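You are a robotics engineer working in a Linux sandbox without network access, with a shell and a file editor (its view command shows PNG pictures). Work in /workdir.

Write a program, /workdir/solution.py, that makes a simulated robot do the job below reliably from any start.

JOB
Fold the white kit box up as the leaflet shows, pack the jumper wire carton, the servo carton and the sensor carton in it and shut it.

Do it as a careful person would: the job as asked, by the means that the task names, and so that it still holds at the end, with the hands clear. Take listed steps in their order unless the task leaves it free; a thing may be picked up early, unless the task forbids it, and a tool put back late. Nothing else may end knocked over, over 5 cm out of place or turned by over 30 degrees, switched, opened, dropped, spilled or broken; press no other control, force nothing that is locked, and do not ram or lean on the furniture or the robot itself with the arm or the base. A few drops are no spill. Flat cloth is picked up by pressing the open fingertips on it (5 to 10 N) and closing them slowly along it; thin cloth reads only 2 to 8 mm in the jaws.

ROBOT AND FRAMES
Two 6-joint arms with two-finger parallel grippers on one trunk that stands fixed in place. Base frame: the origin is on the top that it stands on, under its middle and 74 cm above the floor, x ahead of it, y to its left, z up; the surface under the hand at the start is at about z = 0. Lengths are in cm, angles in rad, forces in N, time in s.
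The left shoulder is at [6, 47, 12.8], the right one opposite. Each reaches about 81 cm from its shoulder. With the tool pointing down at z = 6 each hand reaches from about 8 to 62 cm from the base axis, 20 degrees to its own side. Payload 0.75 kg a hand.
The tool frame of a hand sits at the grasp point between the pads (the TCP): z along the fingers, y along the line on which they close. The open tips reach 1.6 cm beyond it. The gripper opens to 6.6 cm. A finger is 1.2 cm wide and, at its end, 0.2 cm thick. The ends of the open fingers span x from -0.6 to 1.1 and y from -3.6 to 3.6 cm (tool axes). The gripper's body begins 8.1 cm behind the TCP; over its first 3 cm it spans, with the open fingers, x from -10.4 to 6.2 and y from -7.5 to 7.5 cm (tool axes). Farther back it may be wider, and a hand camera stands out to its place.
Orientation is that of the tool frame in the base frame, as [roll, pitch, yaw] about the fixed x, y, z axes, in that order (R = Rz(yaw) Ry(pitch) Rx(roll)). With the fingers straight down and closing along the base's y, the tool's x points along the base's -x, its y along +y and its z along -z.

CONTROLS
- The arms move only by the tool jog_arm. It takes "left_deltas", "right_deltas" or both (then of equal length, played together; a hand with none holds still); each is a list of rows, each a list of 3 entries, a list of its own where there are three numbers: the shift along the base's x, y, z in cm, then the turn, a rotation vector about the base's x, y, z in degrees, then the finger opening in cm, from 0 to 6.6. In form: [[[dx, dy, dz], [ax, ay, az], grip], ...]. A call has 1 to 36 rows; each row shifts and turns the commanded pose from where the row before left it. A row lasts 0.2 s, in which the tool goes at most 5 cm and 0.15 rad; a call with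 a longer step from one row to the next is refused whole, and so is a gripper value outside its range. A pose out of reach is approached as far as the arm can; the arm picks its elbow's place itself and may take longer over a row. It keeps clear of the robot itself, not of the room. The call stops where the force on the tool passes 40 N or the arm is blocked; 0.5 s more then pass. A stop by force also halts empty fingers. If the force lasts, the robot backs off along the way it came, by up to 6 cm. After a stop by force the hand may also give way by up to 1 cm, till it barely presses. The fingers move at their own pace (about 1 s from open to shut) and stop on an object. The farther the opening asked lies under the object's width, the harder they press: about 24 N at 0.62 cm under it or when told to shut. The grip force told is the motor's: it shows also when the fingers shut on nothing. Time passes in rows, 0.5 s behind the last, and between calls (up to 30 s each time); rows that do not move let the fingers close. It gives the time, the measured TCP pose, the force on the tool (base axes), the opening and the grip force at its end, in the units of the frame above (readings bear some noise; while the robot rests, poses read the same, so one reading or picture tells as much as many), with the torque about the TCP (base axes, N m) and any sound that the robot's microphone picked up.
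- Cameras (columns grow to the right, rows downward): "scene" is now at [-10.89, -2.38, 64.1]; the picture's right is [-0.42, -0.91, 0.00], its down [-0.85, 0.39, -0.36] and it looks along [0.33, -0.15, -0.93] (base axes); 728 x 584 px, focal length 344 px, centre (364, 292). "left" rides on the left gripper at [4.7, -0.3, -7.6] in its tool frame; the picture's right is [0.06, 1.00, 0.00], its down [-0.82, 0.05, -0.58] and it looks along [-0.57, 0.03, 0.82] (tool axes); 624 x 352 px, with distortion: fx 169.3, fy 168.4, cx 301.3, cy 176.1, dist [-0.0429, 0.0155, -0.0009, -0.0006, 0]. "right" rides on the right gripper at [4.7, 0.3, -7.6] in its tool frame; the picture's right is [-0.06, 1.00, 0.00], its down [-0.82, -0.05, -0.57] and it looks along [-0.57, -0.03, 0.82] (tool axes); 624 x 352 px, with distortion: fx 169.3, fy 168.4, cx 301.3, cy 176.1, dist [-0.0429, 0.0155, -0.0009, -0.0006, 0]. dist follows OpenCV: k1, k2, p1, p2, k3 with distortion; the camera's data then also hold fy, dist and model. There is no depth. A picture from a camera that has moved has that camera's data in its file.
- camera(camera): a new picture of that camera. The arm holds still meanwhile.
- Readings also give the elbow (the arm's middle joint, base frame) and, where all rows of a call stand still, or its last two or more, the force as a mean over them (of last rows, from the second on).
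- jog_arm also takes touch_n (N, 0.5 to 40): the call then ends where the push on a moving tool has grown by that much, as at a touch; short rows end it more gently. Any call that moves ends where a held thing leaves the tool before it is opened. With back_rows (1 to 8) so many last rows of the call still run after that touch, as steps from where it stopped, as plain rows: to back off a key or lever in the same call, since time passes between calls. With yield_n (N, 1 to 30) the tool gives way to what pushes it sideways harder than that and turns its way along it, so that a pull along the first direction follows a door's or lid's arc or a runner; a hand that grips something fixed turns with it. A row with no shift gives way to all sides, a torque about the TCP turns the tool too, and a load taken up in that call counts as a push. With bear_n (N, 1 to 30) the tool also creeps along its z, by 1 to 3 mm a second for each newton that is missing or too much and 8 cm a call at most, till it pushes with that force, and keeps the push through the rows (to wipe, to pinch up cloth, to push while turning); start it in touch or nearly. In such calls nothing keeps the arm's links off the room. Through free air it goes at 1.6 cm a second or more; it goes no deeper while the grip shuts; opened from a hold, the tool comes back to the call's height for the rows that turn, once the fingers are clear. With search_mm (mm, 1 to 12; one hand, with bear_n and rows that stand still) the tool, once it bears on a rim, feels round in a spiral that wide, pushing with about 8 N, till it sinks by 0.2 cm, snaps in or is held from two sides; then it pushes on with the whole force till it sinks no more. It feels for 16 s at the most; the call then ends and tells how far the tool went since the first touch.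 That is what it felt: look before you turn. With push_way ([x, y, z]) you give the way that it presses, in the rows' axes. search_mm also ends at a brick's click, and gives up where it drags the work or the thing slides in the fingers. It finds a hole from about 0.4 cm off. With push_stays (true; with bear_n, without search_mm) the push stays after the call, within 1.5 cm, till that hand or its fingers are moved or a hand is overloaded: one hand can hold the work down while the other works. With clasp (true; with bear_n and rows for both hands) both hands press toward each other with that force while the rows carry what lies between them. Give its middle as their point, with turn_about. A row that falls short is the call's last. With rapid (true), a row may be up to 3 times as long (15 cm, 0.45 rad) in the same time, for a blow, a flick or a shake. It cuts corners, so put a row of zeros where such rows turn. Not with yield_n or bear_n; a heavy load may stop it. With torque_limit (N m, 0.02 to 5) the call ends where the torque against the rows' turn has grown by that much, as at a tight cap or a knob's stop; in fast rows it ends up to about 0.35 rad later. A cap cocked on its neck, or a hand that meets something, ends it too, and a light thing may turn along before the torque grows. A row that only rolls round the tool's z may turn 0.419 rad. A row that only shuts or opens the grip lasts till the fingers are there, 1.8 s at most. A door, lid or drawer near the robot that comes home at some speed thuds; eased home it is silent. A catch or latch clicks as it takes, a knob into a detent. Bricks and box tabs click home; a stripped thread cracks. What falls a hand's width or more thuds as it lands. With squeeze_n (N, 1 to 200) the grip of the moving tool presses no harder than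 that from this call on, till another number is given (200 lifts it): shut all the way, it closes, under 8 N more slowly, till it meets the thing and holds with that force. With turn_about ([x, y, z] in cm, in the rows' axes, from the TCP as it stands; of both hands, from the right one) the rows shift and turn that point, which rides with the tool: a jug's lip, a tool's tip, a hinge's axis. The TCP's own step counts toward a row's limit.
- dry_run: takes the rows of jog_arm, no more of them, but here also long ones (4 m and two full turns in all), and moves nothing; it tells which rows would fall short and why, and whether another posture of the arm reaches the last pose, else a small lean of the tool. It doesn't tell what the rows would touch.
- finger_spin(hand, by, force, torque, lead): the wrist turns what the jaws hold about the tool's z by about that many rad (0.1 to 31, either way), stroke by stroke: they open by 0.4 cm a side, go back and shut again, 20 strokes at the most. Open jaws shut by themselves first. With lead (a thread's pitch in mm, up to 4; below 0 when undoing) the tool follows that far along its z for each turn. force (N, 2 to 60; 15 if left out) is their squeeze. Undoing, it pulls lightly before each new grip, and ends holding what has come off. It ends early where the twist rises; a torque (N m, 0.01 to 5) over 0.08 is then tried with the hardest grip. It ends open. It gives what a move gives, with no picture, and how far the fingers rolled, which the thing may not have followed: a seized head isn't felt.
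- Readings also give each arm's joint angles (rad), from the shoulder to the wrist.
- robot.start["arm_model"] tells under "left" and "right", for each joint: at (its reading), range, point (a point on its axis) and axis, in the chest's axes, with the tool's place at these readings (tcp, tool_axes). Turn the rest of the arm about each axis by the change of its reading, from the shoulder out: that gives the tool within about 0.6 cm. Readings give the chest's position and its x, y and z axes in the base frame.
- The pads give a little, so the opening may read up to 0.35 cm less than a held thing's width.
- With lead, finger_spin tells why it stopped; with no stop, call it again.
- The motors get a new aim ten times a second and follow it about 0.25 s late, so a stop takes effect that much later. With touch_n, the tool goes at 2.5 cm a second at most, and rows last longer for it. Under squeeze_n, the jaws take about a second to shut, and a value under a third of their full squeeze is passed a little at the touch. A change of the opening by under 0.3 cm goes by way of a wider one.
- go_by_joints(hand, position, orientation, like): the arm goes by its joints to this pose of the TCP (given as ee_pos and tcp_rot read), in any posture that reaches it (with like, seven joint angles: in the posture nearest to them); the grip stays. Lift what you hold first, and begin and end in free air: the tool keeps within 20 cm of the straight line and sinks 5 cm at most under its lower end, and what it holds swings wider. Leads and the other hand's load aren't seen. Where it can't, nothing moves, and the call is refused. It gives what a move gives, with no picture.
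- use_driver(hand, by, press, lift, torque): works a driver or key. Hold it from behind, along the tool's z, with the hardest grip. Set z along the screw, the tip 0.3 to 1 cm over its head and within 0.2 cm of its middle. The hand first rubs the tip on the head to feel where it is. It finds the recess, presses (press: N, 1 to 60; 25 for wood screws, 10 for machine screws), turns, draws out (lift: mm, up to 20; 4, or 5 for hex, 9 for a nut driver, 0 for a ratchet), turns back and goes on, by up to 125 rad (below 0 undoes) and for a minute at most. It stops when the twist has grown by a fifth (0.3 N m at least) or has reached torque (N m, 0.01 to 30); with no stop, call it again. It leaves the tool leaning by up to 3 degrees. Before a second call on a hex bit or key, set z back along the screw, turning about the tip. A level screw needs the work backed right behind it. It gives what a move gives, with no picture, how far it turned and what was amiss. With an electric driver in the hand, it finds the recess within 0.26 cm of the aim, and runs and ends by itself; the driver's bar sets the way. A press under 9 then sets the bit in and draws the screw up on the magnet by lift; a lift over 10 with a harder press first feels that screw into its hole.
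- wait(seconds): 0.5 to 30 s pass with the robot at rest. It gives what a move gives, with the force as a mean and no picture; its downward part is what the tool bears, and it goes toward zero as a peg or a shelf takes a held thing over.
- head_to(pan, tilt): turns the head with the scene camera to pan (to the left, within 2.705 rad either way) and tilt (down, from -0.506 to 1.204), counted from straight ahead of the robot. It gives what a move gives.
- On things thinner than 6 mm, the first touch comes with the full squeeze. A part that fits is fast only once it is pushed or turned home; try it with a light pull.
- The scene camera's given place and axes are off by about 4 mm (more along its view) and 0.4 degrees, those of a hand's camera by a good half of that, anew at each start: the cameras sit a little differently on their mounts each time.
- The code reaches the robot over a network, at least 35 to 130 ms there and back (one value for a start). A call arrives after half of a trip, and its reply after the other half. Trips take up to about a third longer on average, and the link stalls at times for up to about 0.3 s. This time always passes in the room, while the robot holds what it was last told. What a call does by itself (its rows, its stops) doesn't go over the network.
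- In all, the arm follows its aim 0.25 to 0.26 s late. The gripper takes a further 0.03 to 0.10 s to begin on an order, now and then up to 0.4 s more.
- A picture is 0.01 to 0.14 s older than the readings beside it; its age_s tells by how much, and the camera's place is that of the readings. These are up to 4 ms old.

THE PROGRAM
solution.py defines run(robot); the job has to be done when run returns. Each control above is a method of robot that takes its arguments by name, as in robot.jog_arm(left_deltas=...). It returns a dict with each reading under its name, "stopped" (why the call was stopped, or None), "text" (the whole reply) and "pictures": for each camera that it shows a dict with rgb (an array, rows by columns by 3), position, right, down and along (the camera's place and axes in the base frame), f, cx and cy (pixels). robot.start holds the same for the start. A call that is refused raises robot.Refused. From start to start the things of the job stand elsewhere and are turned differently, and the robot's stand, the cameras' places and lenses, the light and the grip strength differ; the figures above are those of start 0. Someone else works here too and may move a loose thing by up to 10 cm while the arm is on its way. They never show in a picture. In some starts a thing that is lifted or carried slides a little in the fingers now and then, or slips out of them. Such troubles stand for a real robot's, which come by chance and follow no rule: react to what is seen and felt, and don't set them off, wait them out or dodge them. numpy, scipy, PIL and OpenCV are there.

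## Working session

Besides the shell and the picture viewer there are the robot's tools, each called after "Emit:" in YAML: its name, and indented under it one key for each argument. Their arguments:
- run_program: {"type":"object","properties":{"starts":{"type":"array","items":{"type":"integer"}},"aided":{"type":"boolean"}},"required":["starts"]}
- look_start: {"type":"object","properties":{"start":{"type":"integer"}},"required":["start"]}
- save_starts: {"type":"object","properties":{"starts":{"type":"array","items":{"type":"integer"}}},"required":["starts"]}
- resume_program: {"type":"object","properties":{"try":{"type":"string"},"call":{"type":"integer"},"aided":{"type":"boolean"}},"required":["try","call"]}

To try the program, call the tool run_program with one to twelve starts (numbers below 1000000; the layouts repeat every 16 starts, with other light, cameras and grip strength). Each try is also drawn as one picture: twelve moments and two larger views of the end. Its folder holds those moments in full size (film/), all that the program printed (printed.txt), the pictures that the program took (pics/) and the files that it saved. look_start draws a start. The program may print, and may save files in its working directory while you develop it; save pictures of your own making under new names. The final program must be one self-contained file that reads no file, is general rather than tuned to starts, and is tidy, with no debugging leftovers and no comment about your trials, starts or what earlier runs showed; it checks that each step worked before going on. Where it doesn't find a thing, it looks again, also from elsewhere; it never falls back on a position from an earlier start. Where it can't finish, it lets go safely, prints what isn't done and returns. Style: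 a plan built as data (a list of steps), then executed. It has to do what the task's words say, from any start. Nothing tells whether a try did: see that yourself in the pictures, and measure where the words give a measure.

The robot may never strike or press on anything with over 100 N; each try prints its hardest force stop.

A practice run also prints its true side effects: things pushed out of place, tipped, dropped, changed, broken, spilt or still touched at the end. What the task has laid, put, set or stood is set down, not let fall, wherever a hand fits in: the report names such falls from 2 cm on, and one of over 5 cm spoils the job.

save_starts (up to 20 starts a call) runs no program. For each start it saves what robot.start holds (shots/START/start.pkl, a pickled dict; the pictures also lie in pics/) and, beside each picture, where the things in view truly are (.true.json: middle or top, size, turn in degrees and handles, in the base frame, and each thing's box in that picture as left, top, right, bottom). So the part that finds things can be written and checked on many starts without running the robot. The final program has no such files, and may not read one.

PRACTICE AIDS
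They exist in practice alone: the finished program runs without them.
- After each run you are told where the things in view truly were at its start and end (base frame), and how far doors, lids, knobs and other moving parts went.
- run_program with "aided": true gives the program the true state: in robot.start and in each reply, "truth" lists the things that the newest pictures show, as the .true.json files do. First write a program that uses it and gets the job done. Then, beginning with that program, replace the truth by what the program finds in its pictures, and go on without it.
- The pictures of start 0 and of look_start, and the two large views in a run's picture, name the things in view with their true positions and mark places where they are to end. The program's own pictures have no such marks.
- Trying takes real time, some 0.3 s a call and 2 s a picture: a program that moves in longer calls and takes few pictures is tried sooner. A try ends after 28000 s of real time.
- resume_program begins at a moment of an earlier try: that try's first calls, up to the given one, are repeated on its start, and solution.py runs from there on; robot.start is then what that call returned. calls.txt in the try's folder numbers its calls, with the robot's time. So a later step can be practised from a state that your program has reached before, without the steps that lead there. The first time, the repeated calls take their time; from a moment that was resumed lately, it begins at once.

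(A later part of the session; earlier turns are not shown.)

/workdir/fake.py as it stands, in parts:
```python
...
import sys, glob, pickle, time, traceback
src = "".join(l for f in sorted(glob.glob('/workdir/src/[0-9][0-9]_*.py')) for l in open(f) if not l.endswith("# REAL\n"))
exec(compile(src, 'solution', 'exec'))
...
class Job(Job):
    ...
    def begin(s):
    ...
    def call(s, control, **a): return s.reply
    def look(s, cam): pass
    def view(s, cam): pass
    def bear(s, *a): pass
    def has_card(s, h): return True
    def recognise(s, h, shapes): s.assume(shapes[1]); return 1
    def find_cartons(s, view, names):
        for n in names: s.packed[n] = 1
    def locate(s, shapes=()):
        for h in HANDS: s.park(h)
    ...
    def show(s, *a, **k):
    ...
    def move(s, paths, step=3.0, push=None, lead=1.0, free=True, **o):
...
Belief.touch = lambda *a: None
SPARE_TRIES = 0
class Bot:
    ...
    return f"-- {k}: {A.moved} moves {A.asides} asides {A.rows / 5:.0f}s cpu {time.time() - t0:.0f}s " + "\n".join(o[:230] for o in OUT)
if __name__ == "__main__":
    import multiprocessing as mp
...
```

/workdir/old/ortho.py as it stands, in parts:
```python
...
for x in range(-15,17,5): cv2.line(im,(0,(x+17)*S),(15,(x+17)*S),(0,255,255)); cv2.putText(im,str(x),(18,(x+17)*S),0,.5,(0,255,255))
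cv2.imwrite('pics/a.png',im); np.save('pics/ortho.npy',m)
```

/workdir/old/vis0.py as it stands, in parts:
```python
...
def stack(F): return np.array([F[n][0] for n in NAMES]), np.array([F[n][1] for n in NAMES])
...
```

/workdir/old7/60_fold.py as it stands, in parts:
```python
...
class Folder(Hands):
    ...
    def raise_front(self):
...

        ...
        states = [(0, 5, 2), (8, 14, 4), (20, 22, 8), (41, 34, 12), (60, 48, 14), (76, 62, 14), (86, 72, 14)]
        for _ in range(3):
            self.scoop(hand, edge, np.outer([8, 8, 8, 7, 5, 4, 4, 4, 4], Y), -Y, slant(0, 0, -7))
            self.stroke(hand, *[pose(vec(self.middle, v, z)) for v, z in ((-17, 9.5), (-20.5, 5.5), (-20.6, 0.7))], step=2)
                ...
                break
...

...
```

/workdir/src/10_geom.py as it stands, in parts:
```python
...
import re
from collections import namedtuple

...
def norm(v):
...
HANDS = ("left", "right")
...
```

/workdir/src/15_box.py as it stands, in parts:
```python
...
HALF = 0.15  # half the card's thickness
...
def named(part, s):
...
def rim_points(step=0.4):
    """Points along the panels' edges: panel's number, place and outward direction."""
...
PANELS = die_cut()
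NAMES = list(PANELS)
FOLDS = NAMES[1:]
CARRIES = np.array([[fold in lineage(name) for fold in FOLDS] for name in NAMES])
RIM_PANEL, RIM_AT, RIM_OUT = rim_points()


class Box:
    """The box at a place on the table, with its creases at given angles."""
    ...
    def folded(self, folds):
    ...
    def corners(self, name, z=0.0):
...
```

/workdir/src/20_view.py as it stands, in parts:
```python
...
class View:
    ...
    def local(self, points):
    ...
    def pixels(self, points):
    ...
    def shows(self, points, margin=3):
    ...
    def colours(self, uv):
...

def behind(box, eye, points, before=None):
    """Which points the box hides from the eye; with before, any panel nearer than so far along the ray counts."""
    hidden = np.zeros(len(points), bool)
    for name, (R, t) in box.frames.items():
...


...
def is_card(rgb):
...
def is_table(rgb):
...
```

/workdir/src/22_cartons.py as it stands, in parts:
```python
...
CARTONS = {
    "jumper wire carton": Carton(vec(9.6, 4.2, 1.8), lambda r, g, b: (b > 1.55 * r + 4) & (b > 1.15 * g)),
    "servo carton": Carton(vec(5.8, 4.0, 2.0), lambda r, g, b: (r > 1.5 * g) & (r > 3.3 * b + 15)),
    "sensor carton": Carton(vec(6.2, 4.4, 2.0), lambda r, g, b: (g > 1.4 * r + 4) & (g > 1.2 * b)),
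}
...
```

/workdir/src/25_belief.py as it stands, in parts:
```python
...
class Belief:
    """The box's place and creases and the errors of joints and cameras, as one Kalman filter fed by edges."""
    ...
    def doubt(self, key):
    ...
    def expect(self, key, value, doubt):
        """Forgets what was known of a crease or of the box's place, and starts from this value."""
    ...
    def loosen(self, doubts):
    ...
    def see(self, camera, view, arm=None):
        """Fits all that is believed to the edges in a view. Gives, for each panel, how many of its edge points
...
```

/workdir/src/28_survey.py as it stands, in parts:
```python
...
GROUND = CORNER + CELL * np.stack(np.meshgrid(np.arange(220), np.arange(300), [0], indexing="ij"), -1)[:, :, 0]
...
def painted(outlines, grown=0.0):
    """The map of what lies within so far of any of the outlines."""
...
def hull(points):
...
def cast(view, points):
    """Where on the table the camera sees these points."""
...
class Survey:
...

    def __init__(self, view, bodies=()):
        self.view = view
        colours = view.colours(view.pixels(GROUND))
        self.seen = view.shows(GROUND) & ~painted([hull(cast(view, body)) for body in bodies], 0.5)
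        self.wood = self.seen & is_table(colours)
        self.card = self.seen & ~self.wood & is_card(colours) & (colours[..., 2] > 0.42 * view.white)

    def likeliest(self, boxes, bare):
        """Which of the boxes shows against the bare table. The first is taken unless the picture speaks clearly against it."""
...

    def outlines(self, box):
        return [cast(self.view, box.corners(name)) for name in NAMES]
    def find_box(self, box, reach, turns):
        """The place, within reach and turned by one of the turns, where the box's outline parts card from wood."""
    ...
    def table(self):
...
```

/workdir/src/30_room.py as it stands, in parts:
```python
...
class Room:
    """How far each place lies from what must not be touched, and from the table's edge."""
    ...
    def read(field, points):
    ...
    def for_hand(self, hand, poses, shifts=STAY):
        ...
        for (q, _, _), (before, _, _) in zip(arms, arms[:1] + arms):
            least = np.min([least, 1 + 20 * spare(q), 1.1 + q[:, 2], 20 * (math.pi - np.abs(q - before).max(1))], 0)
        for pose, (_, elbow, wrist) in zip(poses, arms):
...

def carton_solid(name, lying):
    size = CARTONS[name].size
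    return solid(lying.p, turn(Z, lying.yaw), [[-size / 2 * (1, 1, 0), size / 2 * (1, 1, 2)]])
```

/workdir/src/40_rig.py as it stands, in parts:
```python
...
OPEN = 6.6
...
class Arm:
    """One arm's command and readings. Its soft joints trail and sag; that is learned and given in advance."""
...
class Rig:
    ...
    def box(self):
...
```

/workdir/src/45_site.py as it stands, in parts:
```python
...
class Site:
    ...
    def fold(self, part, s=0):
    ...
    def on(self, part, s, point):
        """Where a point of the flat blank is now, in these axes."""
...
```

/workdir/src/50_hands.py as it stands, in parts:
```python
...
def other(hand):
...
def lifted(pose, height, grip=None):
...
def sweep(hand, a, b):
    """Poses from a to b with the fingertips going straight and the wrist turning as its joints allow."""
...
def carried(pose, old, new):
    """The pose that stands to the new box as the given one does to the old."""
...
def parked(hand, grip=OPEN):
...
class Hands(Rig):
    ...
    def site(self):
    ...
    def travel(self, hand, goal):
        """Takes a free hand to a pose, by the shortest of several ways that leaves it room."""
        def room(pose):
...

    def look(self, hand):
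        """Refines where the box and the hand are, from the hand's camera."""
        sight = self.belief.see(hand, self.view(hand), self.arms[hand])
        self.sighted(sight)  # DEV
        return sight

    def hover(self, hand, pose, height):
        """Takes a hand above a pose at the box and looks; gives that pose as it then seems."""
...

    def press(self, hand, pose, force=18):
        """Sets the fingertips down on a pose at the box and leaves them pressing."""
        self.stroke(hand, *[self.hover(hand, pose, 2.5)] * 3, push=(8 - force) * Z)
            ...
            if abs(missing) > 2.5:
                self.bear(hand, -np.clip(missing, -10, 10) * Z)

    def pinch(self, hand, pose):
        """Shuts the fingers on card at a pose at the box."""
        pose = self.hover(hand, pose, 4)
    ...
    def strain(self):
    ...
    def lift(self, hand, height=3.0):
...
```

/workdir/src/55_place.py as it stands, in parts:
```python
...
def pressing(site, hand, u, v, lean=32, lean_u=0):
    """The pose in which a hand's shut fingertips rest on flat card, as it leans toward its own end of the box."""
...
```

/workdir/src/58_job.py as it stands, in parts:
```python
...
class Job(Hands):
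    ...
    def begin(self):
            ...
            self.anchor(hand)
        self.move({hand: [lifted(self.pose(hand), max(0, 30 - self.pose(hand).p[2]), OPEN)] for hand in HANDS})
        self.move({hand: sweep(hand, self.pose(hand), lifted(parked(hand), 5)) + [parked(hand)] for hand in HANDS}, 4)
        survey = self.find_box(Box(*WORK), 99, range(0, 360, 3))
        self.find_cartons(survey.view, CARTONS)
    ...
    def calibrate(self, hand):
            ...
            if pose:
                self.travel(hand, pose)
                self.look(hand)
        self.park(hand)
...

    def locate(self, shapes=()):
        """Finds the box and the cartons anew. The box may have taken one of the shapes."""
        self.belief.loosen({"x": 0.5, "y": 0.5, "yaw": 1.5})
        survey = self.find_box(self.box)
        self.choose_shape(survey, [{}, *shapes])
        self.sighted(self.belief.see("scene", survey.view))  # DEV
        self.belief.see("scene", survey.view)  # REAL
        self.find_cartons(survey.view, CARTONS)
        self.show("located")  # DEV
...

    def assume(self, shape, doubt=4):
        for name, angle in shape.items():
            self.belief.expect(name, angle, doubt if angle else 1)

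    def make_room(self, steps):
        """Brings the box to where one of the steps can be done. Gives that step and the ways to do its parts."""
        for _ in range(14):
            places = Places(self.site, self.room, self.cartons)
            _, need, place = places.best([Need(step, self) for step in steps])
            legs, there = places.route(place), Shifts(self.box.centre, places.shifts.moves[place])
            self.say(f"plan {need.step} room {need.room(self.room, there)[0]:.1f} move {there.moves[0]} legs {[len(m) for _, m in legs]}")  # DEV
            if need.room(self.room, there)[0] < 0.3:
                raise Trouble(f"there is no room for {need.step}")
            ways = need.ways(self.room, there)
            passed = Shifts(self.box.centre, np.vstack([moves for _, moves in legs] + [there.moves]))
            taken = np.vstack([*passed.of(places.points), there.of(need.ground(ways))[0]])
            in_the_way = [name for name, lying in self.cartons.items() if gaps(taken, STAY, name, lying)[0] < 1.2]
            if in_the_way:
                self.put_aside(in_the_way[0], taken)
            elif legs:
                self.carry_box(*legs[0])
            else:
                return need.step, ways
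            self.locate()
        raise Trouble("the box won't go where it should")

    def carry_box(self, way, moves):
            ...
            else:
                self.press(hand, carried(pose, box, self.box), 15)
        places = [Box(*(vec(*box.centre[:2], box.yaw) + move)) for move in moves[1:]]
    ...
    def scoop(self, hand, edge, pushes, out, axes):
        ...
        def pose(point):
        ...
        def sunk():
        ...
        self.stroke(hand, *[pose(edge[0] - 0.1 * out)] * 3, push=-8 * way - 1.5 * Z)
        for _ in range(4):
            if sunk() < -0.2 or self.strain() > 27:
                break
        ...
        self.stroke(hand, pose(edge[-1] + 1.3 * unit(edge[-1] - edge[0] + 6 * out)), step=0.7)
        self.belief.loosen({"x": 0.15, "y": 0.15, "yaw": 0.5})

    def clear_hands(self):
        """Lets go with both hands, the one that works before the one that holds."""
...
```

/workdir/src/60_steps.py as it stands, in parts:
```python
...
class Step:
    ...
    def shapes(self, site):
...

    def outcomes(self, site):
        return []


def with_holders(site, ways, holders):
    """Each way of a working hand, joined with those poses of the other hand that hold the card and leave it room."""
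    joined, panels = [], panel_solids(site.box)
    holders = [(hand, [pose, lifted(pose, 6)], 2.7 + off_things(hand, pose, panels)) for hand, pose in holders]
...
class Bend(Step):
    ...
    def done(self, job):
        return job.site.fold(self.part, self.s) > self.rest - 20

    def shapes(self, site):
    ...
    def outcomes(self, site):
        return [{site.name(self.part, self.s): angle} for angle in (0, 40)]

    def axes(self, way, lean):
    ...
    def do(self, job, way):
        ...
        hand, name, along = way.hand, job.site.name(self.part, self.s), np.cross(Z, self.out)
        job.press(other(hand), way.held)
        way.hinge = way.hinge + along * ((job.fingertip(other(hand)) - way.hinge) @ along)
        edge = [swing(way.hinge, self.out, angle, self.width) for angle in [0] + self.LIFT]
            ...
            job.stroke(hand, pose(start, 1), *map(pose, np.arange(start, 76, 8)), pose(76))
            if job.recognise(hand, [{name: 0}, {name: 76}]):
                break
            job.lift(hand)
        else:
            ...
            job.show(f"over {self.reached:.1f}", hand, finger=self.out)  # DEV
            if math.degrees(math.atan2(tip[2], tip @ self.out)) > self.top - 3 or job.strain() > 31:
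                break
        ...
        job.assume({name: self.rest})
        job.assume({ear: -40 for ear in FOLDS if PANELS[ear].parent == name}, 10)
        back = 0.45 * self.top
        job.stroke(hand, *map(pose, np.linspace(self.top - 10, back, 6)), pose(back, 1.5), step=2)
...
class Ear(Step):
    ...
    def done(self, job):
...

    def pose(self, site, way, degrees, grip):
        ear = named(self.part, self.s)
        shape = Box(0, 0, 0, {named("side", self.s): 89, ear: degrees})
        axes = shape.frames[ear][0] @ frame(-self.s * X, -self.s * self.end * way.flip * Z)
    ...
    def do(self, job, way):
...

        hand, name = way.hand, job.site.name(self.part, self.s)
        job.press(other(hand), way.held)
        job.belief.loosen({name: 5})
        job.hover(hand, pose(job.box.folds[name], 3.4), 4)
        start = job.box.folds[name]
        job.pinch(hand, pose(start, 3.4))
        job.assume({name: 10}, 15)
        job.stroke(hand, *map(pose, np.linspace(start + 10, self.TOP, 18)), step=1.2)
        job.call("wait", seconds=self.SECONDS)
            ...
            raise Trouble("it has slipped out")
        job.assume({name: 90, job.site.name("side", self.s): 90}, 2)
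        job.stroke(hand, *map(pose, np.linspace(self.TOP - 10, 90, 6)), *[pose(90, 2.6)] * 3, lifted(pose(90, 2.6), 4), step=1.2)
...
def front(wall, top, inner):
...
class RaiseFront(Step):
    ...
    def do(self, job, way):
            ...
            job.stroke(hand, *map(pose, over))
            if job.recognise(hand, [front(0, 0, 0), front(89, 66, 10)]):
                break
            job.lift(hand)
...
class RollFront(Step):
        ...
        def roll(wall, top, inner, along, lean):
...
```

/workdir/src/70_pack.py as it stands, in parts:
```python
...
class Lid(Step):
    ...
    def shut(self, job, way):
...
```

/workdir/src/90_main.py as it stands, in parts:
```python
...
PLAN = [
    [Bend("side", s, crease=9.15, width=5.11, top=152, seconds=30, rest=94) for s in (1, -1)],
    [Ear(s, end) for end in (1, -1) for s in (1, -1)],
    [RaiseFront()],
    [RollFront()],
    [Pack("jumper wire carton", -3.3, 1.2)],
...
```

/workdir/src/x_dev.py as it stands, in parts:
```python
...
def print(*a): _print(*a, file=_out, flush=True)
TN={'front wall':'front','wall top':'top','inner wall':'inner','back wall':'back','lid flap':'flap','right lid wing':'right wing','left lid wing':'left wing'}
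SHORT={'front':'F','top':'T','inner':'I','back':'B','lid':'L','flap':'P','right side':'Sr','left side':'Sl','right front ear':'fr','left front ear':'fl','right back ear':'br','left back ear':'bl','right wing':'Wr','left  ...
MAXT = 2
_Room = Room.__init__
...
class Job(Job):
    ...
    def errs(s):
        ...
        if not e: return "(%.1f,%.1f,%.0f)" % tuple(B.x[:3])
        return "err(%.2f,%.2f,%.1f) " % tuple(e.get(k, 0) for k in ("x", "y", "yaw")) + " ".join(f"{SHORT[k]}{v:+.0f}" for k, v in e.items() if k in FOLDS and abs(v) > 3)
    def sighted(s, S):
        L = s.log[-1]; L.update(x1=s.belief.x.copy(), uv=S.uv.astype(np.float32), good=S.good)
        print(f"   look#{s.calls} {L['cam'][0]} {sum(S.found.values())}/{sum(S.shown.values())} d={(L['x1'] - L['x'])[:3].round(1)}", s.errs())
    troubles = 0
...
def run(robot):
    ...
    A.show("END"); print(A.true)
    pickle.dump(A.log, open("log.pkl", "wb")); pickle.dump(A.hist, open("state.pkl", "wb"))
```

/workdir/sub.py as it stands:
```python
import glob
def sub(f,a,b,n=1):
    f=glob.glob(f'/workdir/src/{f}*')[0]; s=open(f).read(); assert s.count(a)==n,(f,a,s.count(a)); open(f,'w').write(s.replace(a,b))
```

```bash
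cd /workdir; W=150 ./last 7 'look|find|touch|located|^  File|^    [a-z]|^$|Traceback|During' | sed 's/np.float64//; s/array//' | head -60
```

```text
== /workdir/runs/068_start7
#20 40s begun (17.9,11.6,4.0,t0)  
plan the far side room 2.0 move [0. 0. 0.] legs []
   aside jumper wire carton right 180 0 Lying(p=([ 40., -51.,   0.]), yaw=(104.79582786560059))
   near Lying(p=([ 17.25, -15.79,   0.  ]), yaw=104.77937316894531) [17.7, -15.2, 0.9] -75.0
#23 49s gripped (17.9,11.6,4.0,t0)   |r [ -2.51 -26.83   0.48] F=[ 2  3 12] g=4.01
#26 56s down (17.9,11.6,4.0,t0)   |r [ 17.94 -63.18   0.45] F=[3 0 5] g=4.01
plan the far side room 2.0 move [0. 0. 0.] legs []
== the far side [{'worth': 2.0666666666666664, 'hinge': ([9.15, 4.  , 0.15]), 'yaw': 90, 'along': 0.6, 'lean': 16, 'hand': 'left'}]
#39 82s pressed 2 (17.7,11.8,3.0,t0)   |l [13.9   3.64 -0.03] F=[18 -2  1] g=6.61 |r [-6.05  3.76  0.43] F=[-4 -3 16] g=0.00
#44 90s shape 0 [-0.73] (17.4,11.9,4.0,t0) Sr=3 
#49 96s pressed 0 (17.4,11.9,4.0,t0)   |l [13.6   3.47 -0.01] F=[ 9 -4  0] g=6.59 |r [-6.29  3.79  0.41] F=[-3 -1 15] g=0.00
#54 104s shape 1 [0.59] (17.3,12.0,5.0,t0) Sr=61 
#55 107s over 142.9 (17.3,12.0,5.0,t0) Sr=137 fr=-3 br=-3  |l [5.88 3.8  2.63] F=[ 7 -1 13] g=2.99
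#56 108s over 144.9 (17.3,12.0,5.0,t0) Sr=139 fr=-8 br=-8  |l [5.76 3.8  2.54] F=[ 7  0 14] g=2.99
#57 109s over 146.7 (17.3,12.0,5.0,t0) Sr=141 fr=-13 br=-13  |l [5.67 3.77 2.43] F=[ 9 -2 14] g=3.00
#58 109s over 148.0 (17.3,12.0,5.0,t0) Sr=143 fr=-17 br=-17  |l [5.6  3.8  2.37] F=[ 7 -1 15] g=3.00
#65 154s shape 0 [-0.53 -0.78] (17.3,11.7,5.0,t0) Sr=93 fr=-33 br=-33 
plan the near side room 1.6 move [ 4.  0. -7.] legs [3]
#68 166s pinched (17.4,11.6,5.0,t0) Sr=90  |l [9.09 0.1  3.03] F=[1 0 8] g=0.17
#69 168s carried (21.4,11.6,-1.0,t0)   |l [13.02 -1.31  3.07] F=[-6 12  0] g=0.17
plan the near side room 1.6 move [0. 0. 0.] legs []
== the near side [{'worth': (1.8509986008752468), 'hinge': ([-9.15,  4.  ,  0.15]), 'yaw': 90, 'along': 0.6, 'lean': 26, 'hand': 'left'
#81 194s pressed 1 (21.9,11.9,-1.0,t0)   |l [-13.86   3.72  -0.03] F=[-11   7   1] g=6.61 |r [5.86 3.65 0.5 ] F=[-1 -6 15] g=0.00
#86 203s shape 1 [0.72] (22.2,11.9,-2.0,t0) Sl=64 
#87 206s over 142.5 (22.2,11.9,-2.0,t0) Sl=138 fl=-6 bl=-6  |l [-5.65  3.41  2.84] F=[-5  0 16] g=2.97
#88 206s over 144.4 (22.2,11.9,-2.0,t0) Sl=141 fl=-13 bl=-12  |l [-5.56  3.4   2.72] F=[-4  2 12] g=2.96
#89 207s over 145.8 (22.2,11.9,-2.0,t0) fl=-16 bl=-16  |l [-5.46  3.41  2.65] F=[-3  2 12] g=2.96
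#90 208s over 147.1 (22.2,11.9,-2.0,t0) Sl=143 fl=-19 bl=-19  |l [-5.41  3.42  2.57] F=[-5 -5 17] g=2.96
#97 254s shape 0 [-0.67 -0.59] (21.9,11.8,-3.0,t0) Sl=88 
plan the far back ear room 2.5 move [0. 0. 0.] legs []
== the far back ear [{'worth': 2.5, 'flip': 1, 'hand': 'left'}]
#105 274s pinched (22.0,12.0,-3.0,t0)   |l [11.25 11.74  3.07] F=[ 2 -1  6] g=0.19
#108 303s top (22.0,12.0,-3.0,t0) br=152  |l [7.45 5.09 3.22] F=[-2  6  3] g=0.19
#113 318s shape 0 [-0.63 -0.49] (22.0,11.8,-3.0,t0) br=91 
plan the near back ear room 2.2 move [0. 0. 0.] legs []
== the near back ear [{'worth': 2.5, 'flip': 1, 'hand': 'left'}]
   ! 335.1 ['stopped in row 6 (left hand): the force on the tool passed its limit at 63 N (the readings are from after the ']
Trouble with the near back ear or the far front ear or the near front ear: a move was stopped (stopped in row 6 (left hand): the force on the tool pas
#122 335s trouble (22.1,12.0,-3.0,t0) Sl=73 bl=-12  |l [-12.52  11.59   4.53] F=[-1  1 -2] g=3.36 |r [  2.98 -11.44   0.48] F=[-1  0  1] g=0.00
#131 352s shape 2 [0.15 0.25] (22.1,12.0,-3.0,t0) Sl=75 bl=-14 
plan the near back ear room 2.4 move [0. 0. 0.] legs []
== the near back ear [{'worth': 2.4, 'flip': -1, 'hand': 'left'}]
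#140 371s pinched (22.1,12.1,-3.0,t0) bl=-17  |l [-8.51 12.47  3.03] F=[0 2 4] g=0.02
Trouble with the near back ear or the far front ear or the near front ear: the fingers have missed the card.
#140 371s trouble (22.1,12.1,-3.0,t0)   |l [-8.51 12.47  3.03] F=[0 2 4] g=0.02 |r [  2.9  -11.5    0.43] F=[-2 -5 16] g=0.00
#145 386s shape 0 [-0.12  0.  ] (22.1,12.1,-3.0,t0)  
plan the near back ear room 2.4 move [0. 0. 0.] legs []
== the near back ear [{'worth': 2.4, 'flip': -1, 'hand': 'left'}]
#154 405s pinched (22.2,12.2,-3.0,t0)   |l [-8.47 12.44  3.04] F=[ 1 -1  4] g=0.01
Trouble with the near back ear or the far front ear or the near front ear: the fingers have missed the card.
#154 405s last trouble (22.2,12.2,-3.0,t0)   |l [-8.47 12.44  3.04] F=[ 1 -1  4] g=0.01 |r [  2.92 -11.35   0.45] F=[ 1  1 16] g=0.00
<run_path>.Trouble: the fingers have missed the card
RuntimeError: enough
#154 405s END (22.2,12.2,-3.0,t0)  
{'x': 22.2, 'y': 12.2, 'yaw': -3.0, 'right side': 89.1, 'right front ear': -32.8, 'right back ear': 90.7, 'front': -0.1, 'top': 0.8, 'inner': -0.0, 'b
```

View /workdir/runs/068_start7/film.png

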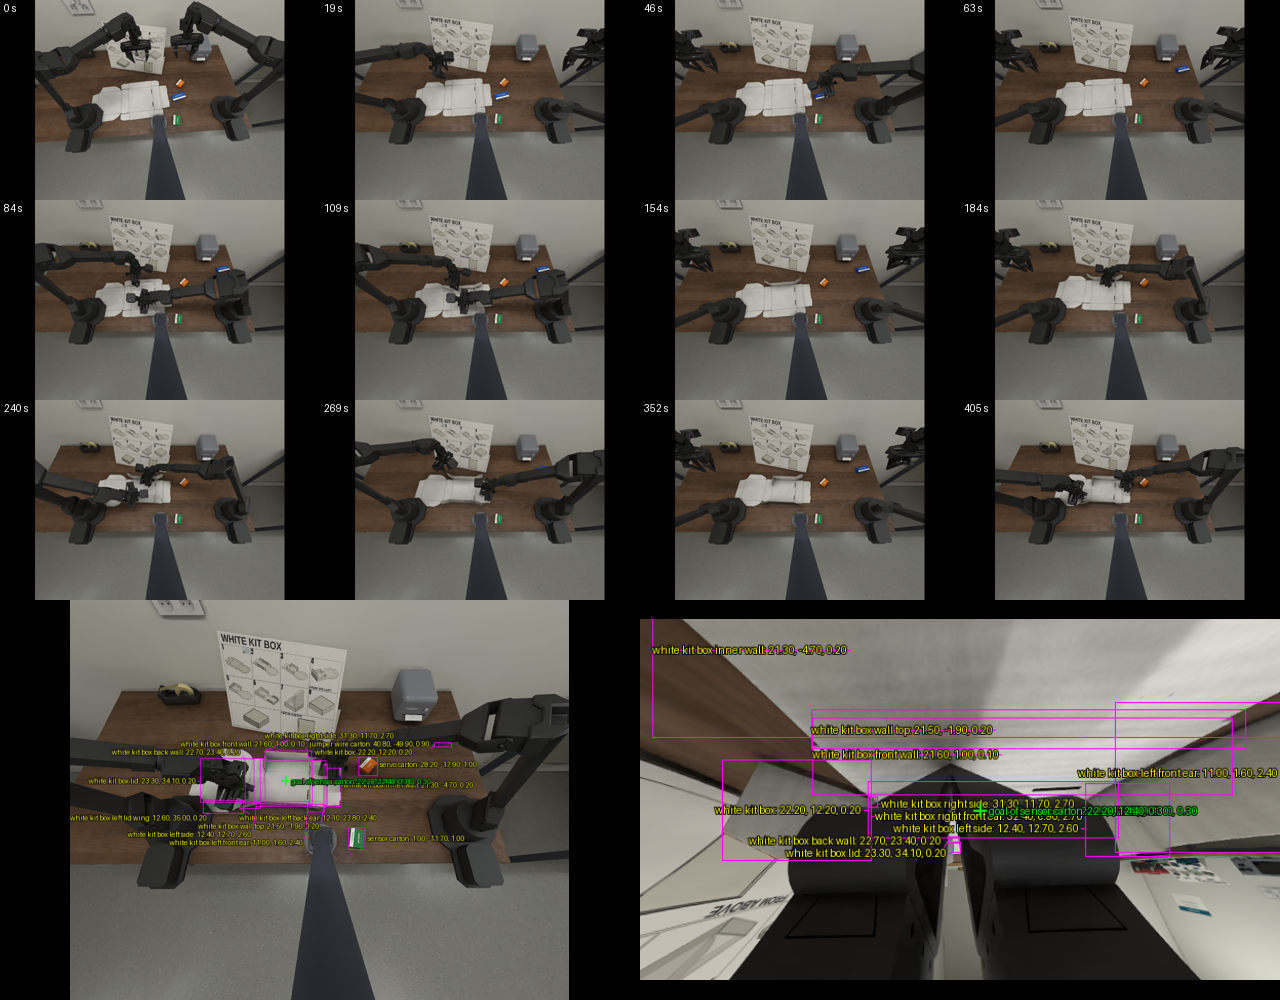

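```bash
cd /workdir; cat > dev.py <<'EOF'
import pickle,sys,glob,json,time
exec("".join(l for f in sorted(glob.glob('/workdir/src/[0-9][0-9]_*.py')) for l in open(f) if not l.endswith("# REAL\n")))
np.set_printoptions(precision=2,suppress=True,linewidth=200)
SHORT={'front':'F','top':'T','inner':'I','back':'B','lid':'L','flap':'P','right side':'Sr','left side':'Sl','right front ear':'fr','left front ear':'fl','right back ear':'br','left back ear':'bl','right wing':'Wr','left wing':'Wl'}
def sheet(ims,cols,name='pics/a.png',scale=1):
    h=max(i.shape[0] for i in ims); w=max(i.shape[1] for i in ims); rows=-(-len(ims)//cols)
    S=np.zeros((h*rows,w*cols,3),np.uint8)
    for k,i in enumerate(ims): S[k//cols*h:k//cols*h+i.shape[0],k%cols*w:k%cols*w+i.shape[1]]=i
    cv2.imwrite('/workdir/'+name,cv2.resize(S,None,fx=scale,fy=scale,interpolation=cv2.INTER_AREA if scale<1 else cv2.INTER_CUBIC)[...,::-1])
def load(run,f='log.pkl'): return pickle.load(open(glob.glob(f'/workdir/runs/{run}')[0]+'/'+f,'rb'))
def start(s): return pickle.load(open(f'/workdir/shots/{s}/start.pkl','rb'))
def replay(L,after=False):
    """belief, view and arm of a logged picture"""
    B=Belief.__new__(Belief); B.x=(L.get('x1',L['x']) if after else L['x']).copy(); B.P=L['P'].astype(float); B.mounts=L['mounts']
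    arm=Arm(L['cam'],L['r']) if L['cam']!='scene' else None
    return B,B.view(L['cam'],{**L['pic'],'rgb':cv2.imdecode(L['pic']['rgb'],1)},arm),arm
def wire(view,box,col=(0,255,0),im=None):
    im=view.rgb.copy() if im is None else im
    for n in NAMES:
        c=box.corners(n); P=np.vstack([np.linspace(a,b,20) for a,b in zip(c,np.roll(c,-1,0))]); ok=view.local(P)[:,2]>1; uv=np.clip(view.pixels(P),-3000,3000).astype(int)
        for k in range(len(P)-1):
            if ok[k] and ok[k+1]: cv2.line(im,tuple(map(int,uv[k])),tuple(map(int,uv[k+1])),col,1)
    return im
def pic(L,after=True):
    B,v,_=replay(L,after); im=wire(v,B.box); cv2.putText(im,f"#{L['n']}",(5,20),0,0.6,(255,255,0),2); return im
def pics(run,ns,cols=2,scale=1):
    log=load(run); sheet([pic(min(log,key=lambda L:abs(L['n']-n))) for n in ns],cols,scale=scale)
def errs(B,T,lim=3):
    e={k:(B.x[B.KEYS.index(k)]-v+180)%360-180 for k,v in T.items()}
    return "(%.2f,%.2f,%.1f) "%tuple(e.get(k,0) for k in("x","y","yaw"))+" ".join(f"{SHORT[k]}{v:+.0f}" for k,v in e.items() if k in FOLDS and abs(v)>lim)
def room_of(run):
    t,h=load(run,'state.pkl')[0][1]['room']; return Room(t,h.astype(float))
EOF
python3 -c "
from dev import *
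a=load('068_start13'); b=load('068_start7')
g=lambda log,n: pic(min(log,key=lambda L:abs(L['n']-n)))
sheet([g(a,54),g(a,71),g(a,215),g(b,121),g(a,92)[150:502,50:674],g(b,97)[150:502,50:674]],2)"
```

```text
(no output)
```

View /workdir/pics/a.png

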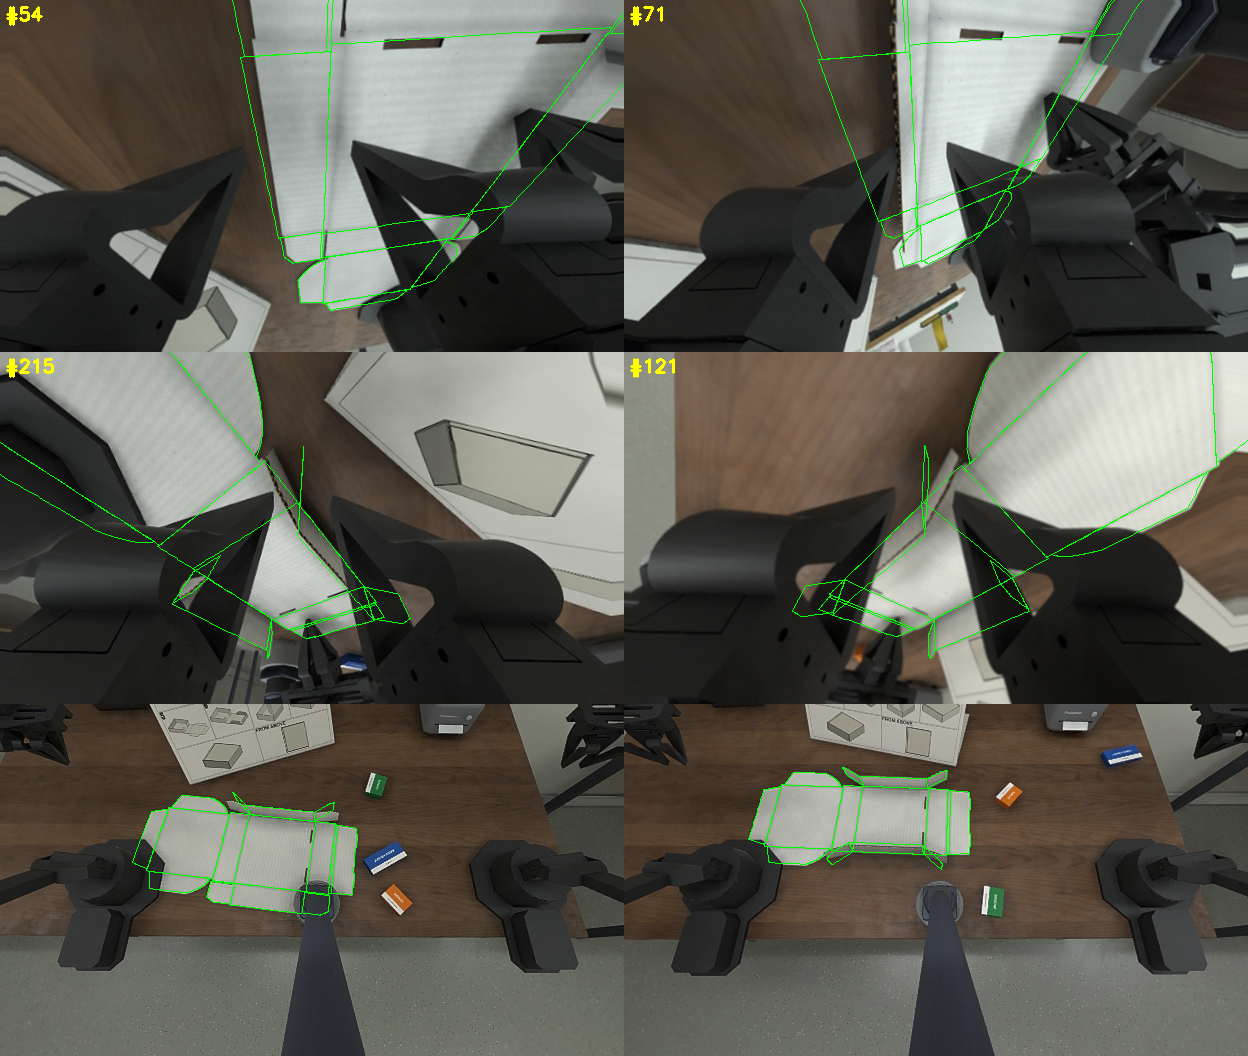

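```bash
cd /workdir; ls runs/068_start13; sed -n '108,110p' runs/068_start13/calls.txt | cut -c1-420; grep "Trouble with the near side" runs/068_start13/out.txt | cut -c100-600; python3 -c "
from dev import *
a=load('068_start13')
for L in a:
    if L['n'] in (33,105,124,146,176): print(L['n'], L['r']['left_joint angles'], L['r']['right_joint angles'], L['r']['right_ft_force'])
"
```

```text
calls.txt
film
film.png
log.pkl
out.txt
pics
printed.txt
solution.py
state.pkl
108 239.6 s jog_arm
109 241.6 s jog_arm
110 243.8 s jog_arm
l passed its limit at 40 N (the readings are from after the stop); the commanded pose is now the measured one).
l passed its limit at 40 N (the readings are from after the stop); the commanded pose is now the measured one).
33 [1.595, 0.134, 0.0, 2.304, -0.792, 0.211, 0.696] [1.159, 0.956, 0.0, 0.663, 0.154, 1.595, -0.372] [-11.4, -28.2, -3.0]
105 [1.761, -0.052, 0.0, 2.32, -0.206, 0.911, 0.145] [1.243, 0.834, 0.0, 1.164, 0.634, 0.513, -0.719] [1.2, 3.4, 15.8]
124 [1.724, -0.072, 0.0, 2.349, -0.199, 0.892, 0.101] [1.232, 0.845, 0.0, 1.141, 0.623, 0.525, -0.703] [-0.2, 0.4, 17.4]
146 [1.735, -0.073, 0.0, 2.344, -0.201, 0.897, 0.108] [1.223, 0.845, 0.0, 1.143, 0.623, 0.52, -0.707] [2.3, -0.5, 17.1]
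176 [1.728, -0.047, 0.0, 2.314, -0.202, 0.909, 0.19] [1.216, 0.895, 0.0, 1.04, 0.658, 0.618, -0.792] [-0.7, -2.0, 17.4]
```

```bash
cd /workdir; python3 - <<'EOF'
from sub import sub
import re
s=open('src/28_survey.py').read()
a=s.index('    def likeliest'); b=s.index('    def outlines')
s=s[:a]+s[b:]
s=s.replace('''        colours = view.colours(view.pixels(GROUND))
        self.seen = view.shows(GROUND) & ~painted([hull(cast(view, body)) for body in bodies], 0.5)
        self.wood = self.seen & is_table(colours)
        self.card = self.seen & ~self.wood & is_card(colours) & (colours[..., 2] > 0.42 * view.white)
''','''        self.seen = view.shows(GROUND) & ~painted([hull(cast(view, body)) for body in bodies], 0.5)
        votes = self.seen * view.card_or_wood(view.colours(view.pixels(GROUND)))
        self.card, self.wood = votes > 0, votes < 0
''').replace("def __init__(self, view, bodies=()):","def __init__(self, view, bodies):")
open('src/28_survey.py','w').write(s)
sub('20','''

def behind(''','''
    def card_or_wood(self, rgb):
        """1 for the colours of card, -1 for those of the table, else 0."""
        return np.where(is_table(rgb), -1, is_card(rgb) & (rgb[..., 2] > 0.42 * self.white))

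    def cover(self, box):
        """Which pixels the box covers."""
        mask = np.zeros(self.rgb.shape[:2], np.uint8)
        for name, shell in SHELLS.items():
            points = box.on(name, shell)
            uv = self.pixels(points[self.local(points)[:, 2] > 1])
            if len(uv) > 2:
                cv2.fillConvexPoly(mask, cv2.convexHull(np.round(4 * uv.clip(-3000, 3000)).astype(np.int32)), 1, shift=2)
        return mask > 0


def behind(''')
sub('15','''RIM_PANEL, RIM_AT, RIM_OUT = rim_points()
''','''RIM_PANEL, RIM_AT, RIM_OUT = rim_points()
SHELLS = {name: np.vstack([np.vstack([RIM_AT[RIM_PANEL == i], [(x, y, 0) for x, y in PANELS[name].outline]]) + z * Z
                           for z in (-HALF, HALF)]) for i, name in enumerate(NAMES)}
''')
sub('30','1.1 + q[:, 2]','4 * q[:, 2] - 1.7')
sub('30','''

def carton_solid''','''
    def evidence(self, view):
        """For each pixel that has the bare table behind it, 1 if it shows card and -1 if it shows the table."""
        ground = view.ground(np.stack(np.meshgrid(*map(np.arange, view.size)), -1))
        bare = (self.read(self.table, ground) > 0.7) & (self.read(self.floor, ground) > 1)
        return view.card_or_wood(view.smooth) * (bare & (np.linalg.norm(ground - view.p, axis=2) < 3 * view.p[2] + 5))


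def carton_solid''')
sub('50','''    def look(self, hand):
        """Refines where the box and the hand are, from the hand's camera."""
        sight = self.belief.see(hand, self.view(hand), self.arms[hand])
        self.sighted(sight)  # DEV
        return sight
''','''    def assume(self, shape, doubt=4):
        for name, angle in shape.items():
            self.belief.expect(name, angle, doubt if angle else 1)

    def look(self, camera, shapes=(), view=None, slide=0.25):
        """Refines what is believed from a picture. The box may have slid, and may have taken one of the shapes."""
        view = view or self.view(camera)
        votes = self.room.evidence(view)
        if shapes:
            self.assume(shapes[0], 5)
            covers = [view.cover(self.box.folded(shape)) for shape in shapes]
            scores = np.array([votes[cover].sum() for cover in covers])
            leads = (scores - scores[0]) / [np.abs(votes[cover ^ covers[0]]).sum() + 150 for cover in covers]
            self.say("   leads", leads)  # DEV
            self.assume(shapes[max(np.flatnonzero(leads > 0.25), key=lambda k: scores[k], default=0)], 5)
        for name in FOLDS:
            if self.belief.doubt(name) > 7:
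                offsets = np.arange(-11, 12) * self.belief.doubt(name) / 4
                angles = self.box.folds[name] + offsets
                scores = [votes[view.cover(self.box.folded({name: angle}))].sum() for angle in angles] - np.abs(offsets)
                self.belief.expect(name, angles[np.argmax(scores)], 5)
        self.belief.loosen({"x": slide, "y": slide, "yaw": 3.5 * slide})
        self.sighted(self.belief.see(camera, view, self.arms.get(camera)), votes)  # DEV
        self.belief.see(camera, view, self.arms.get(camera))  # REAL
''')
sub('50','''    def press(self, hand, pose, force=18):
        """Sets the fingertips down on a pose at the box and leaves them pressing."""''','''    def press(self, hand, pose, brace=None, force=18):
        """Sets the fingertips down on a pose at the box and leaves them pressing, and bracing it that way."""''')
sub('50','''                self.bear(hand, -np.clip(missing, -10, 10) * Z)
''','''                self.bear(hand, -np.clip(missing, -10, 10) * Z)
        if brace is not None:
            self.bear(hand, 4 * self.site.R @ brace)
''')
s=open('src/58_job.py').read()
a=s.index('    def locate'); b=s.index('    def make_room')
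s=s[:a]+'''    def locate(self, shapes=()):
        """Finds the box and the cartons anew. The box may have taken one of the shapes."""
        view = self.find_box(self.box).view
        self.look("scene", [{name: self.box.folds[name] for name in shapes[0]}, *shapes] if shapes else (), view, 0.5)
        self.find_cartons(view, CARTONS)
        self.show("located")  # DEV

'''+s[b:]
open('src/58_job.py','w').write(s)
sub('58','''        self.move({hand: [lifted(self.pose(hand), max(0, 30 - self.pose(hand).p[2]), OPEN)] for hand in HANDS})
        self.move({hand: sweep(hand, self.pose(hand), lifted(parked(hand), 5)) + [parked(hand)] for hand in HANDS}, 4)
''','''        self.move({hand: sweep(hand, self.pose(hand), parked(hand)) for hand in HANDS}, 4)
''')
sub('58','''                self.travel(hand, pose)
                self.look(hand)''','''                self.travel(hand, pose)
                self.look(hand, slide=0)''')
sub('58','carried(pose, box, self.box), 15)','carried(pose, box, self.box), force=15)')
sub('58','''        self.belief.loosen({"x": 0.15, "y": 0.15, "yaw": 0.5})
''','''        self.belief.loosen({"x": 0.3, "y": 0.3, "yaw": 1})
''')
sub('58','''        for _ in range(4):
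            if sunk() < -0.2 or self.strain() > 27:''','''        for _ in range(3):
            if sunk() < -0.2 or self.strain() > 33:''')
sub('60','''        job.press(other(hand), way.held)
        way.hinge''','''        job.press(other(hand), way.held, self.out)
        way.hinge''')
sub('60','''            if job.recognise(hand, [{name: 0}, {name: 76}]):
                break
            job.lift(hand)''','''            job.look(hand, [{name: angle} for angle in (0, 20, 40, 52, 64, 76)])
            job.show("scooped")  # DEV
            if job.box.folds[name] > 35:
                break
            job.lift(hand)''')
sub('60','''        for _ in range(4):
            tip''','''        for _ in range(7):
            tip''')
sub('60','job.strain() > 31','job.strain() > 33')
sub('60','''        job.assume({ear: -40 for ear in FOLDS if PANELS[ear].parent == name}, 10)
''','''        job.assume({ear: -30 for ear in self.ears(job.site)}, 14)
''')
sub('60','''        return job.site.fold(self.part, self.s) > self.rest - 20
''','''        return (job.site.fold(self.part, self.s) > self.rest - 14
                or any(job.box.folds[ear] > 70 for ear in self.ears(job.site)))

    def ears(self, site):
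        return [name for name in FOLDS if PANELS[name].parent == site.name(self.part, self.s)]
''')
sub('60','''    def pose(self, site, way, degrees, grip):
        ear = named(self.part, self.s)
        shape = Box(0, 0, 0, {named("side", self.s): 89, ear: degrees})''','''    def pose(self, site, way, degrees, grip, side=89):
        ear = named(self.part, self.s)
        shape = Box(0, 0, 0, {named("side", self.s): side, ear: degrees})''')
sub('60','''        job.belief.loosen({name: 5})
        job.hover(hand, pose(job.box.folds[name], 3.4), 4)
        start = job.box.folds[name]
        job.pinch(hand, pose(start, 3.4))
        job.assume({name: 10}, 15)
''','''        job.belief.loosen({name: 10, side: 2})
        job.hover(hand, pose(job.box.folds[name], 4.6), 4)
        start = job.box.folds[name]
        job.pinch(hand, self.pose(job.site, way, start, 4.6, job.box.folds[side]))
        job.assume({name: 10}, 20)
''')
sub('60','''        hand, name = way.hand, job.site.name(self.part, self.s)
        job.press(other(hand), way.held)
        job.belief''','''        hand, name, side = way.hand, job.site.name(self.part, self.s), job.site.name("side", self.s)
        job.press(other(hand), way.held)
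        job.belief''')
sub('60','job.site.name("side", self.s): 90}, 2)','side: 90}, 2)')
sub('60','''    def outcomes(self, site):
        return [{site.name(self.part, self.s): angle} for angle in (-35, 10)]
''','''    def upset(self, site):
        return [site.name("side", self.s), site.name(self.part, self.s)]
''')
sub('60','''    def outcomes(self, site):
        return []
''','''    def outcomes(self, site):
        return []

    def upset(self, site):
        """The creases that a mishap may have bent."""
        return []
''')
sub('60','''for angle in (0, 40)]
''','''for angle in (0, 20, 40, 60)]
''')
sub('60','''            if job.recognise(hand, [front(0, 0, 0), front(89, 66, 10)]):
                break''','''            job.look(hand, [front(0, 0, 0), front(89, 66, 10)])
            job.show("scooped")  # DEV
            if job.box.folds["front"] > 45:
                break''')
sub('60','''        job.press(other(hand), way.held)
        u = job''','''        job.press(other(hand), way.held, -Y)
        u = job''')
s=open('src/90_main.py').read()
a=s.index('SPARE_TRIES =')
s=s[:a]+'''TRIES = 7  # for each step


def undone(job):
    """The steps that are left, in their groups."""
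    return [left for group in PLAN if (left := [step for step in group if not step.done(job)])]


def attempt(job, steps):
    """Tries one of the steps, and looks at what has come of it. Gives the step."""
    step = steps[0]
    try:
        step, ways = job.make_room(steps)
        job.say(f"== {step}", *[f"{k}={v:.1f}" if isinstance(v, float) else f"{k}={v}" for way in ways for k, v in vars(way).items() if k not in ("poses", "held", "along")])  # DEV
        step.do(job, *ways)
    except Trouble as trouble:
        print(f"Trouble with {step}: {trouble}.")
        job.show("trouble", *HANDS)  # DEV
        job.clear_hands()
        job.belief.loosen(dict.fromkeys(step.upset(job.site), 15))
    job.locate(step.outcomes(job.site))
    return step


def run(robot):
    job, tries = Job(robot), Counter()
    try:
        job.begin()
        while undone(job) and max(tries.values(), default=0) < TRIES:
            tries[attempt(job, undone(job)[0])] += 1
    except Trouble as trouble:
        print(f"Giving up: {trouble}.")
        job.clear_hands()
    left = ", ".join(str(step) for group in undone(job) for step in group)
    print(f"Not done: {left}." if left else "The box is folded, packed and shut.")
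'''
open('src/90_main.py','w').write(s)
sub('10','import namedtuple','import Counter, namedtuple')
sub('x_dev','def sighted(s, S):','def sighted(s, S, votes):')
sub('x_dev','''{sum(S.found.values())}/{sum(S.shown.values())} d=''','''{sum(S.found.values())}/{sum(S.shown.values())} bad={(votes[S.view.cover(s.box)] < 0).sum() / (1 + np.abs(votes[S.view.cover(s.box)]).sum()):.2f} d=''')
sub('x_dev','MAXT = 2','MAXT = 3')
s=open('fake.py').read()
s=s.replace("    def look(s, cam): pass\n","    def look(s, cam, shapes=(), **k):\n        if shapes: s.assume(shapes[-1])\n").replace("SPARE_TRIES = 0","TRIES = 2").replace("    def recognise(s, h, shapes): s.assume(shapes[1]); return 1\n","")
open('fake.py','w').write(s)
EOF
cat > t6.py <<'EOF'
from dev import *
class J(Hands):
    def __init__(s,L,room): s.belief,s.v,arm=replay(L); s.arms={L['cam']:arm} if arm else {}; s.room=room
    def say(s,*a): print(*a)
    def sighted(s,S,votes): c=votes[S.view.cover(s.box)]; s.txt=f"{sum(S.found.values())}/{sum(S.shown.values())} bad={(c<0).sum()/(1+np.abs(c).sum()):.2f}"
def test(run,n,shapes=(),loosen={},slide=0.25):
    L=min(load(run),key=lambda L:abs(L['n']-n)); j=J(L,room_of(run)); j.belief.loosen(loosen); e0=errs(j.belief,L['true']); t=time.time(); j.look(L['cam'],shapes,j.v,slide)
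    print(run,L['n'],L['cam'],e0,'->',errs(j.belief,L['true']),j.txt,'%.1fs'%(time.time()-t)); return wire(j.v,j.box)
if __name__=="__main__":
    S=[{'right side':a} for a in (0,20,40,52,64,76)]
    test('068_start13',44,slide=.4); test('068_start13',54,slide=.4); test('068_start13',64,slide=.4); test('068_start13',61,S,slide=.4); test('068_start13',71,S,slide=.4); test('068_start13',81,S,slide=.4)
    test('068_start13',92,loosen={'right front ear':10,'right back ear':10},slide=.5); test('068_start13',215,loosen={'right back ear':10}); test('068_start13',136,slide=.4)
    test('068_start7',54,S,slide=.4);test('068_start7',97,loosen={'left front ear':10,'left back ear':10},slide=.5); test('068_start7',119,loosen={'left back ear':10}); test('068_start7',131,loosen={'left back ear':15,'left side':15},slide=.5)
EOF
python3 t6.py
```

```text
068_start13 44 right (0.75,0.20,0.9)  -> (0.24,0.18,0.8)  114/286 bad=0.01 0.1s
068_start13 54 right (0.78,0.27,2.1)  -> (0.24,0.16,0.6)  120/285 bad=0.01 0.1s
068_start13 64 right (0.83,0.48,2.8)  -> (0.22,0.26,0.6)  114/286 bad=0.01 0.1s
   leads [ 0.    0.49  0.77 -0.07 -0.44 -0.6 ]
068_start13 61 right (0.83,0.48,2.8)  -> (1.00,0.33,1.7) Sr+39 68/263 bad=0.01 0.1s
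   leads [0.   0.77 0.96 0.98 0.88 0.6 ]
068_start13 71 right (0.82,0.61,4.8) Sr-50 -> (1.11,0.62,2.2) Sr+13 87/265 bad=0.01 0.1s
   leads [0.   0.71 0.96 0.98 0.97 0.78]
068_start13 81 right (0.73,0.57,4.7) Sr-55 -> (1.41,0.56,2.9) Sr+21 92/343 bad=0.02 0.2s
068_start13 92 scene (0.63,0.37,4.7) Sr+7 fr-27 br-27 -> (0.23,-0.20,0.4) Sr+4 fr+11 br+6 286/405 bad=0.01 0.2s
068_start13 215 left (0.20,-0.38,-0.5) Sr+4 fr-27 br-26 -> (0.17,-0.27,-0.5) Sr+4 fr-27 br+5 95/376 bad=0.01 0.2s
068_start13 136 left (-0.55,-0.40,0.4) Sr+4 fr-28 br-27 -> (0.25,-0.28,0.5) Sr+4 fr-10 br-27 106/193 bad=0.00 0.2s
   leads [ 0.   -0.39  0.7   0.86  0.95  0.77]
068_start7 54 left (0.52,-0.93,-1.5) Sr-61 -> (0.67,-0.65,-0.8) Sr+13 73/199 bad=0.00 0.1s
068_start7 97 scene (-0.58,-0.72,1.5) Sr+6 Sl+6 fl-22 bl-22 -> (-0.09,-0.62,0.1) Sr+6 Sl+5 bl+13 427/490 bad=0.00 0.3s
068_start7 119 left (-0.20,-0.76,-0.5) Sl+5 fl-21 bl-22 -> (-0.11,-0.69,-0.3) Sl+5 152/399 bad=0.00 0.2s
068_start7 131 scene (-0.15,-0.75,-0.5) Sl+19 fl-21 bl-26 -> (-0.14,-0.58,-0.4) Sl+60 fl+4 bl-26 404/457 bad=0.01 0.3s
```

```bash
cd /workdir; python3 -c "
from dev import *
a=load('068_start13'); b=load('068_start7')
def g(log,n,r0,c0,h=110,w=200,k=3):
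    B,v,_=replay(min(log,key=lambda L:abs(L['n']-n))); return cv2.resize(v.rgb[r0:r0+h,c0:c0+w],None,fx=k,fy=k,interpolation=cv2.INTER_CUBIC)
sheet([g(a,33,30,180),g(b,119,70,220),g(b,97,200,200),g(b,36,20,280)],2)"
```

```text
(no output)
```

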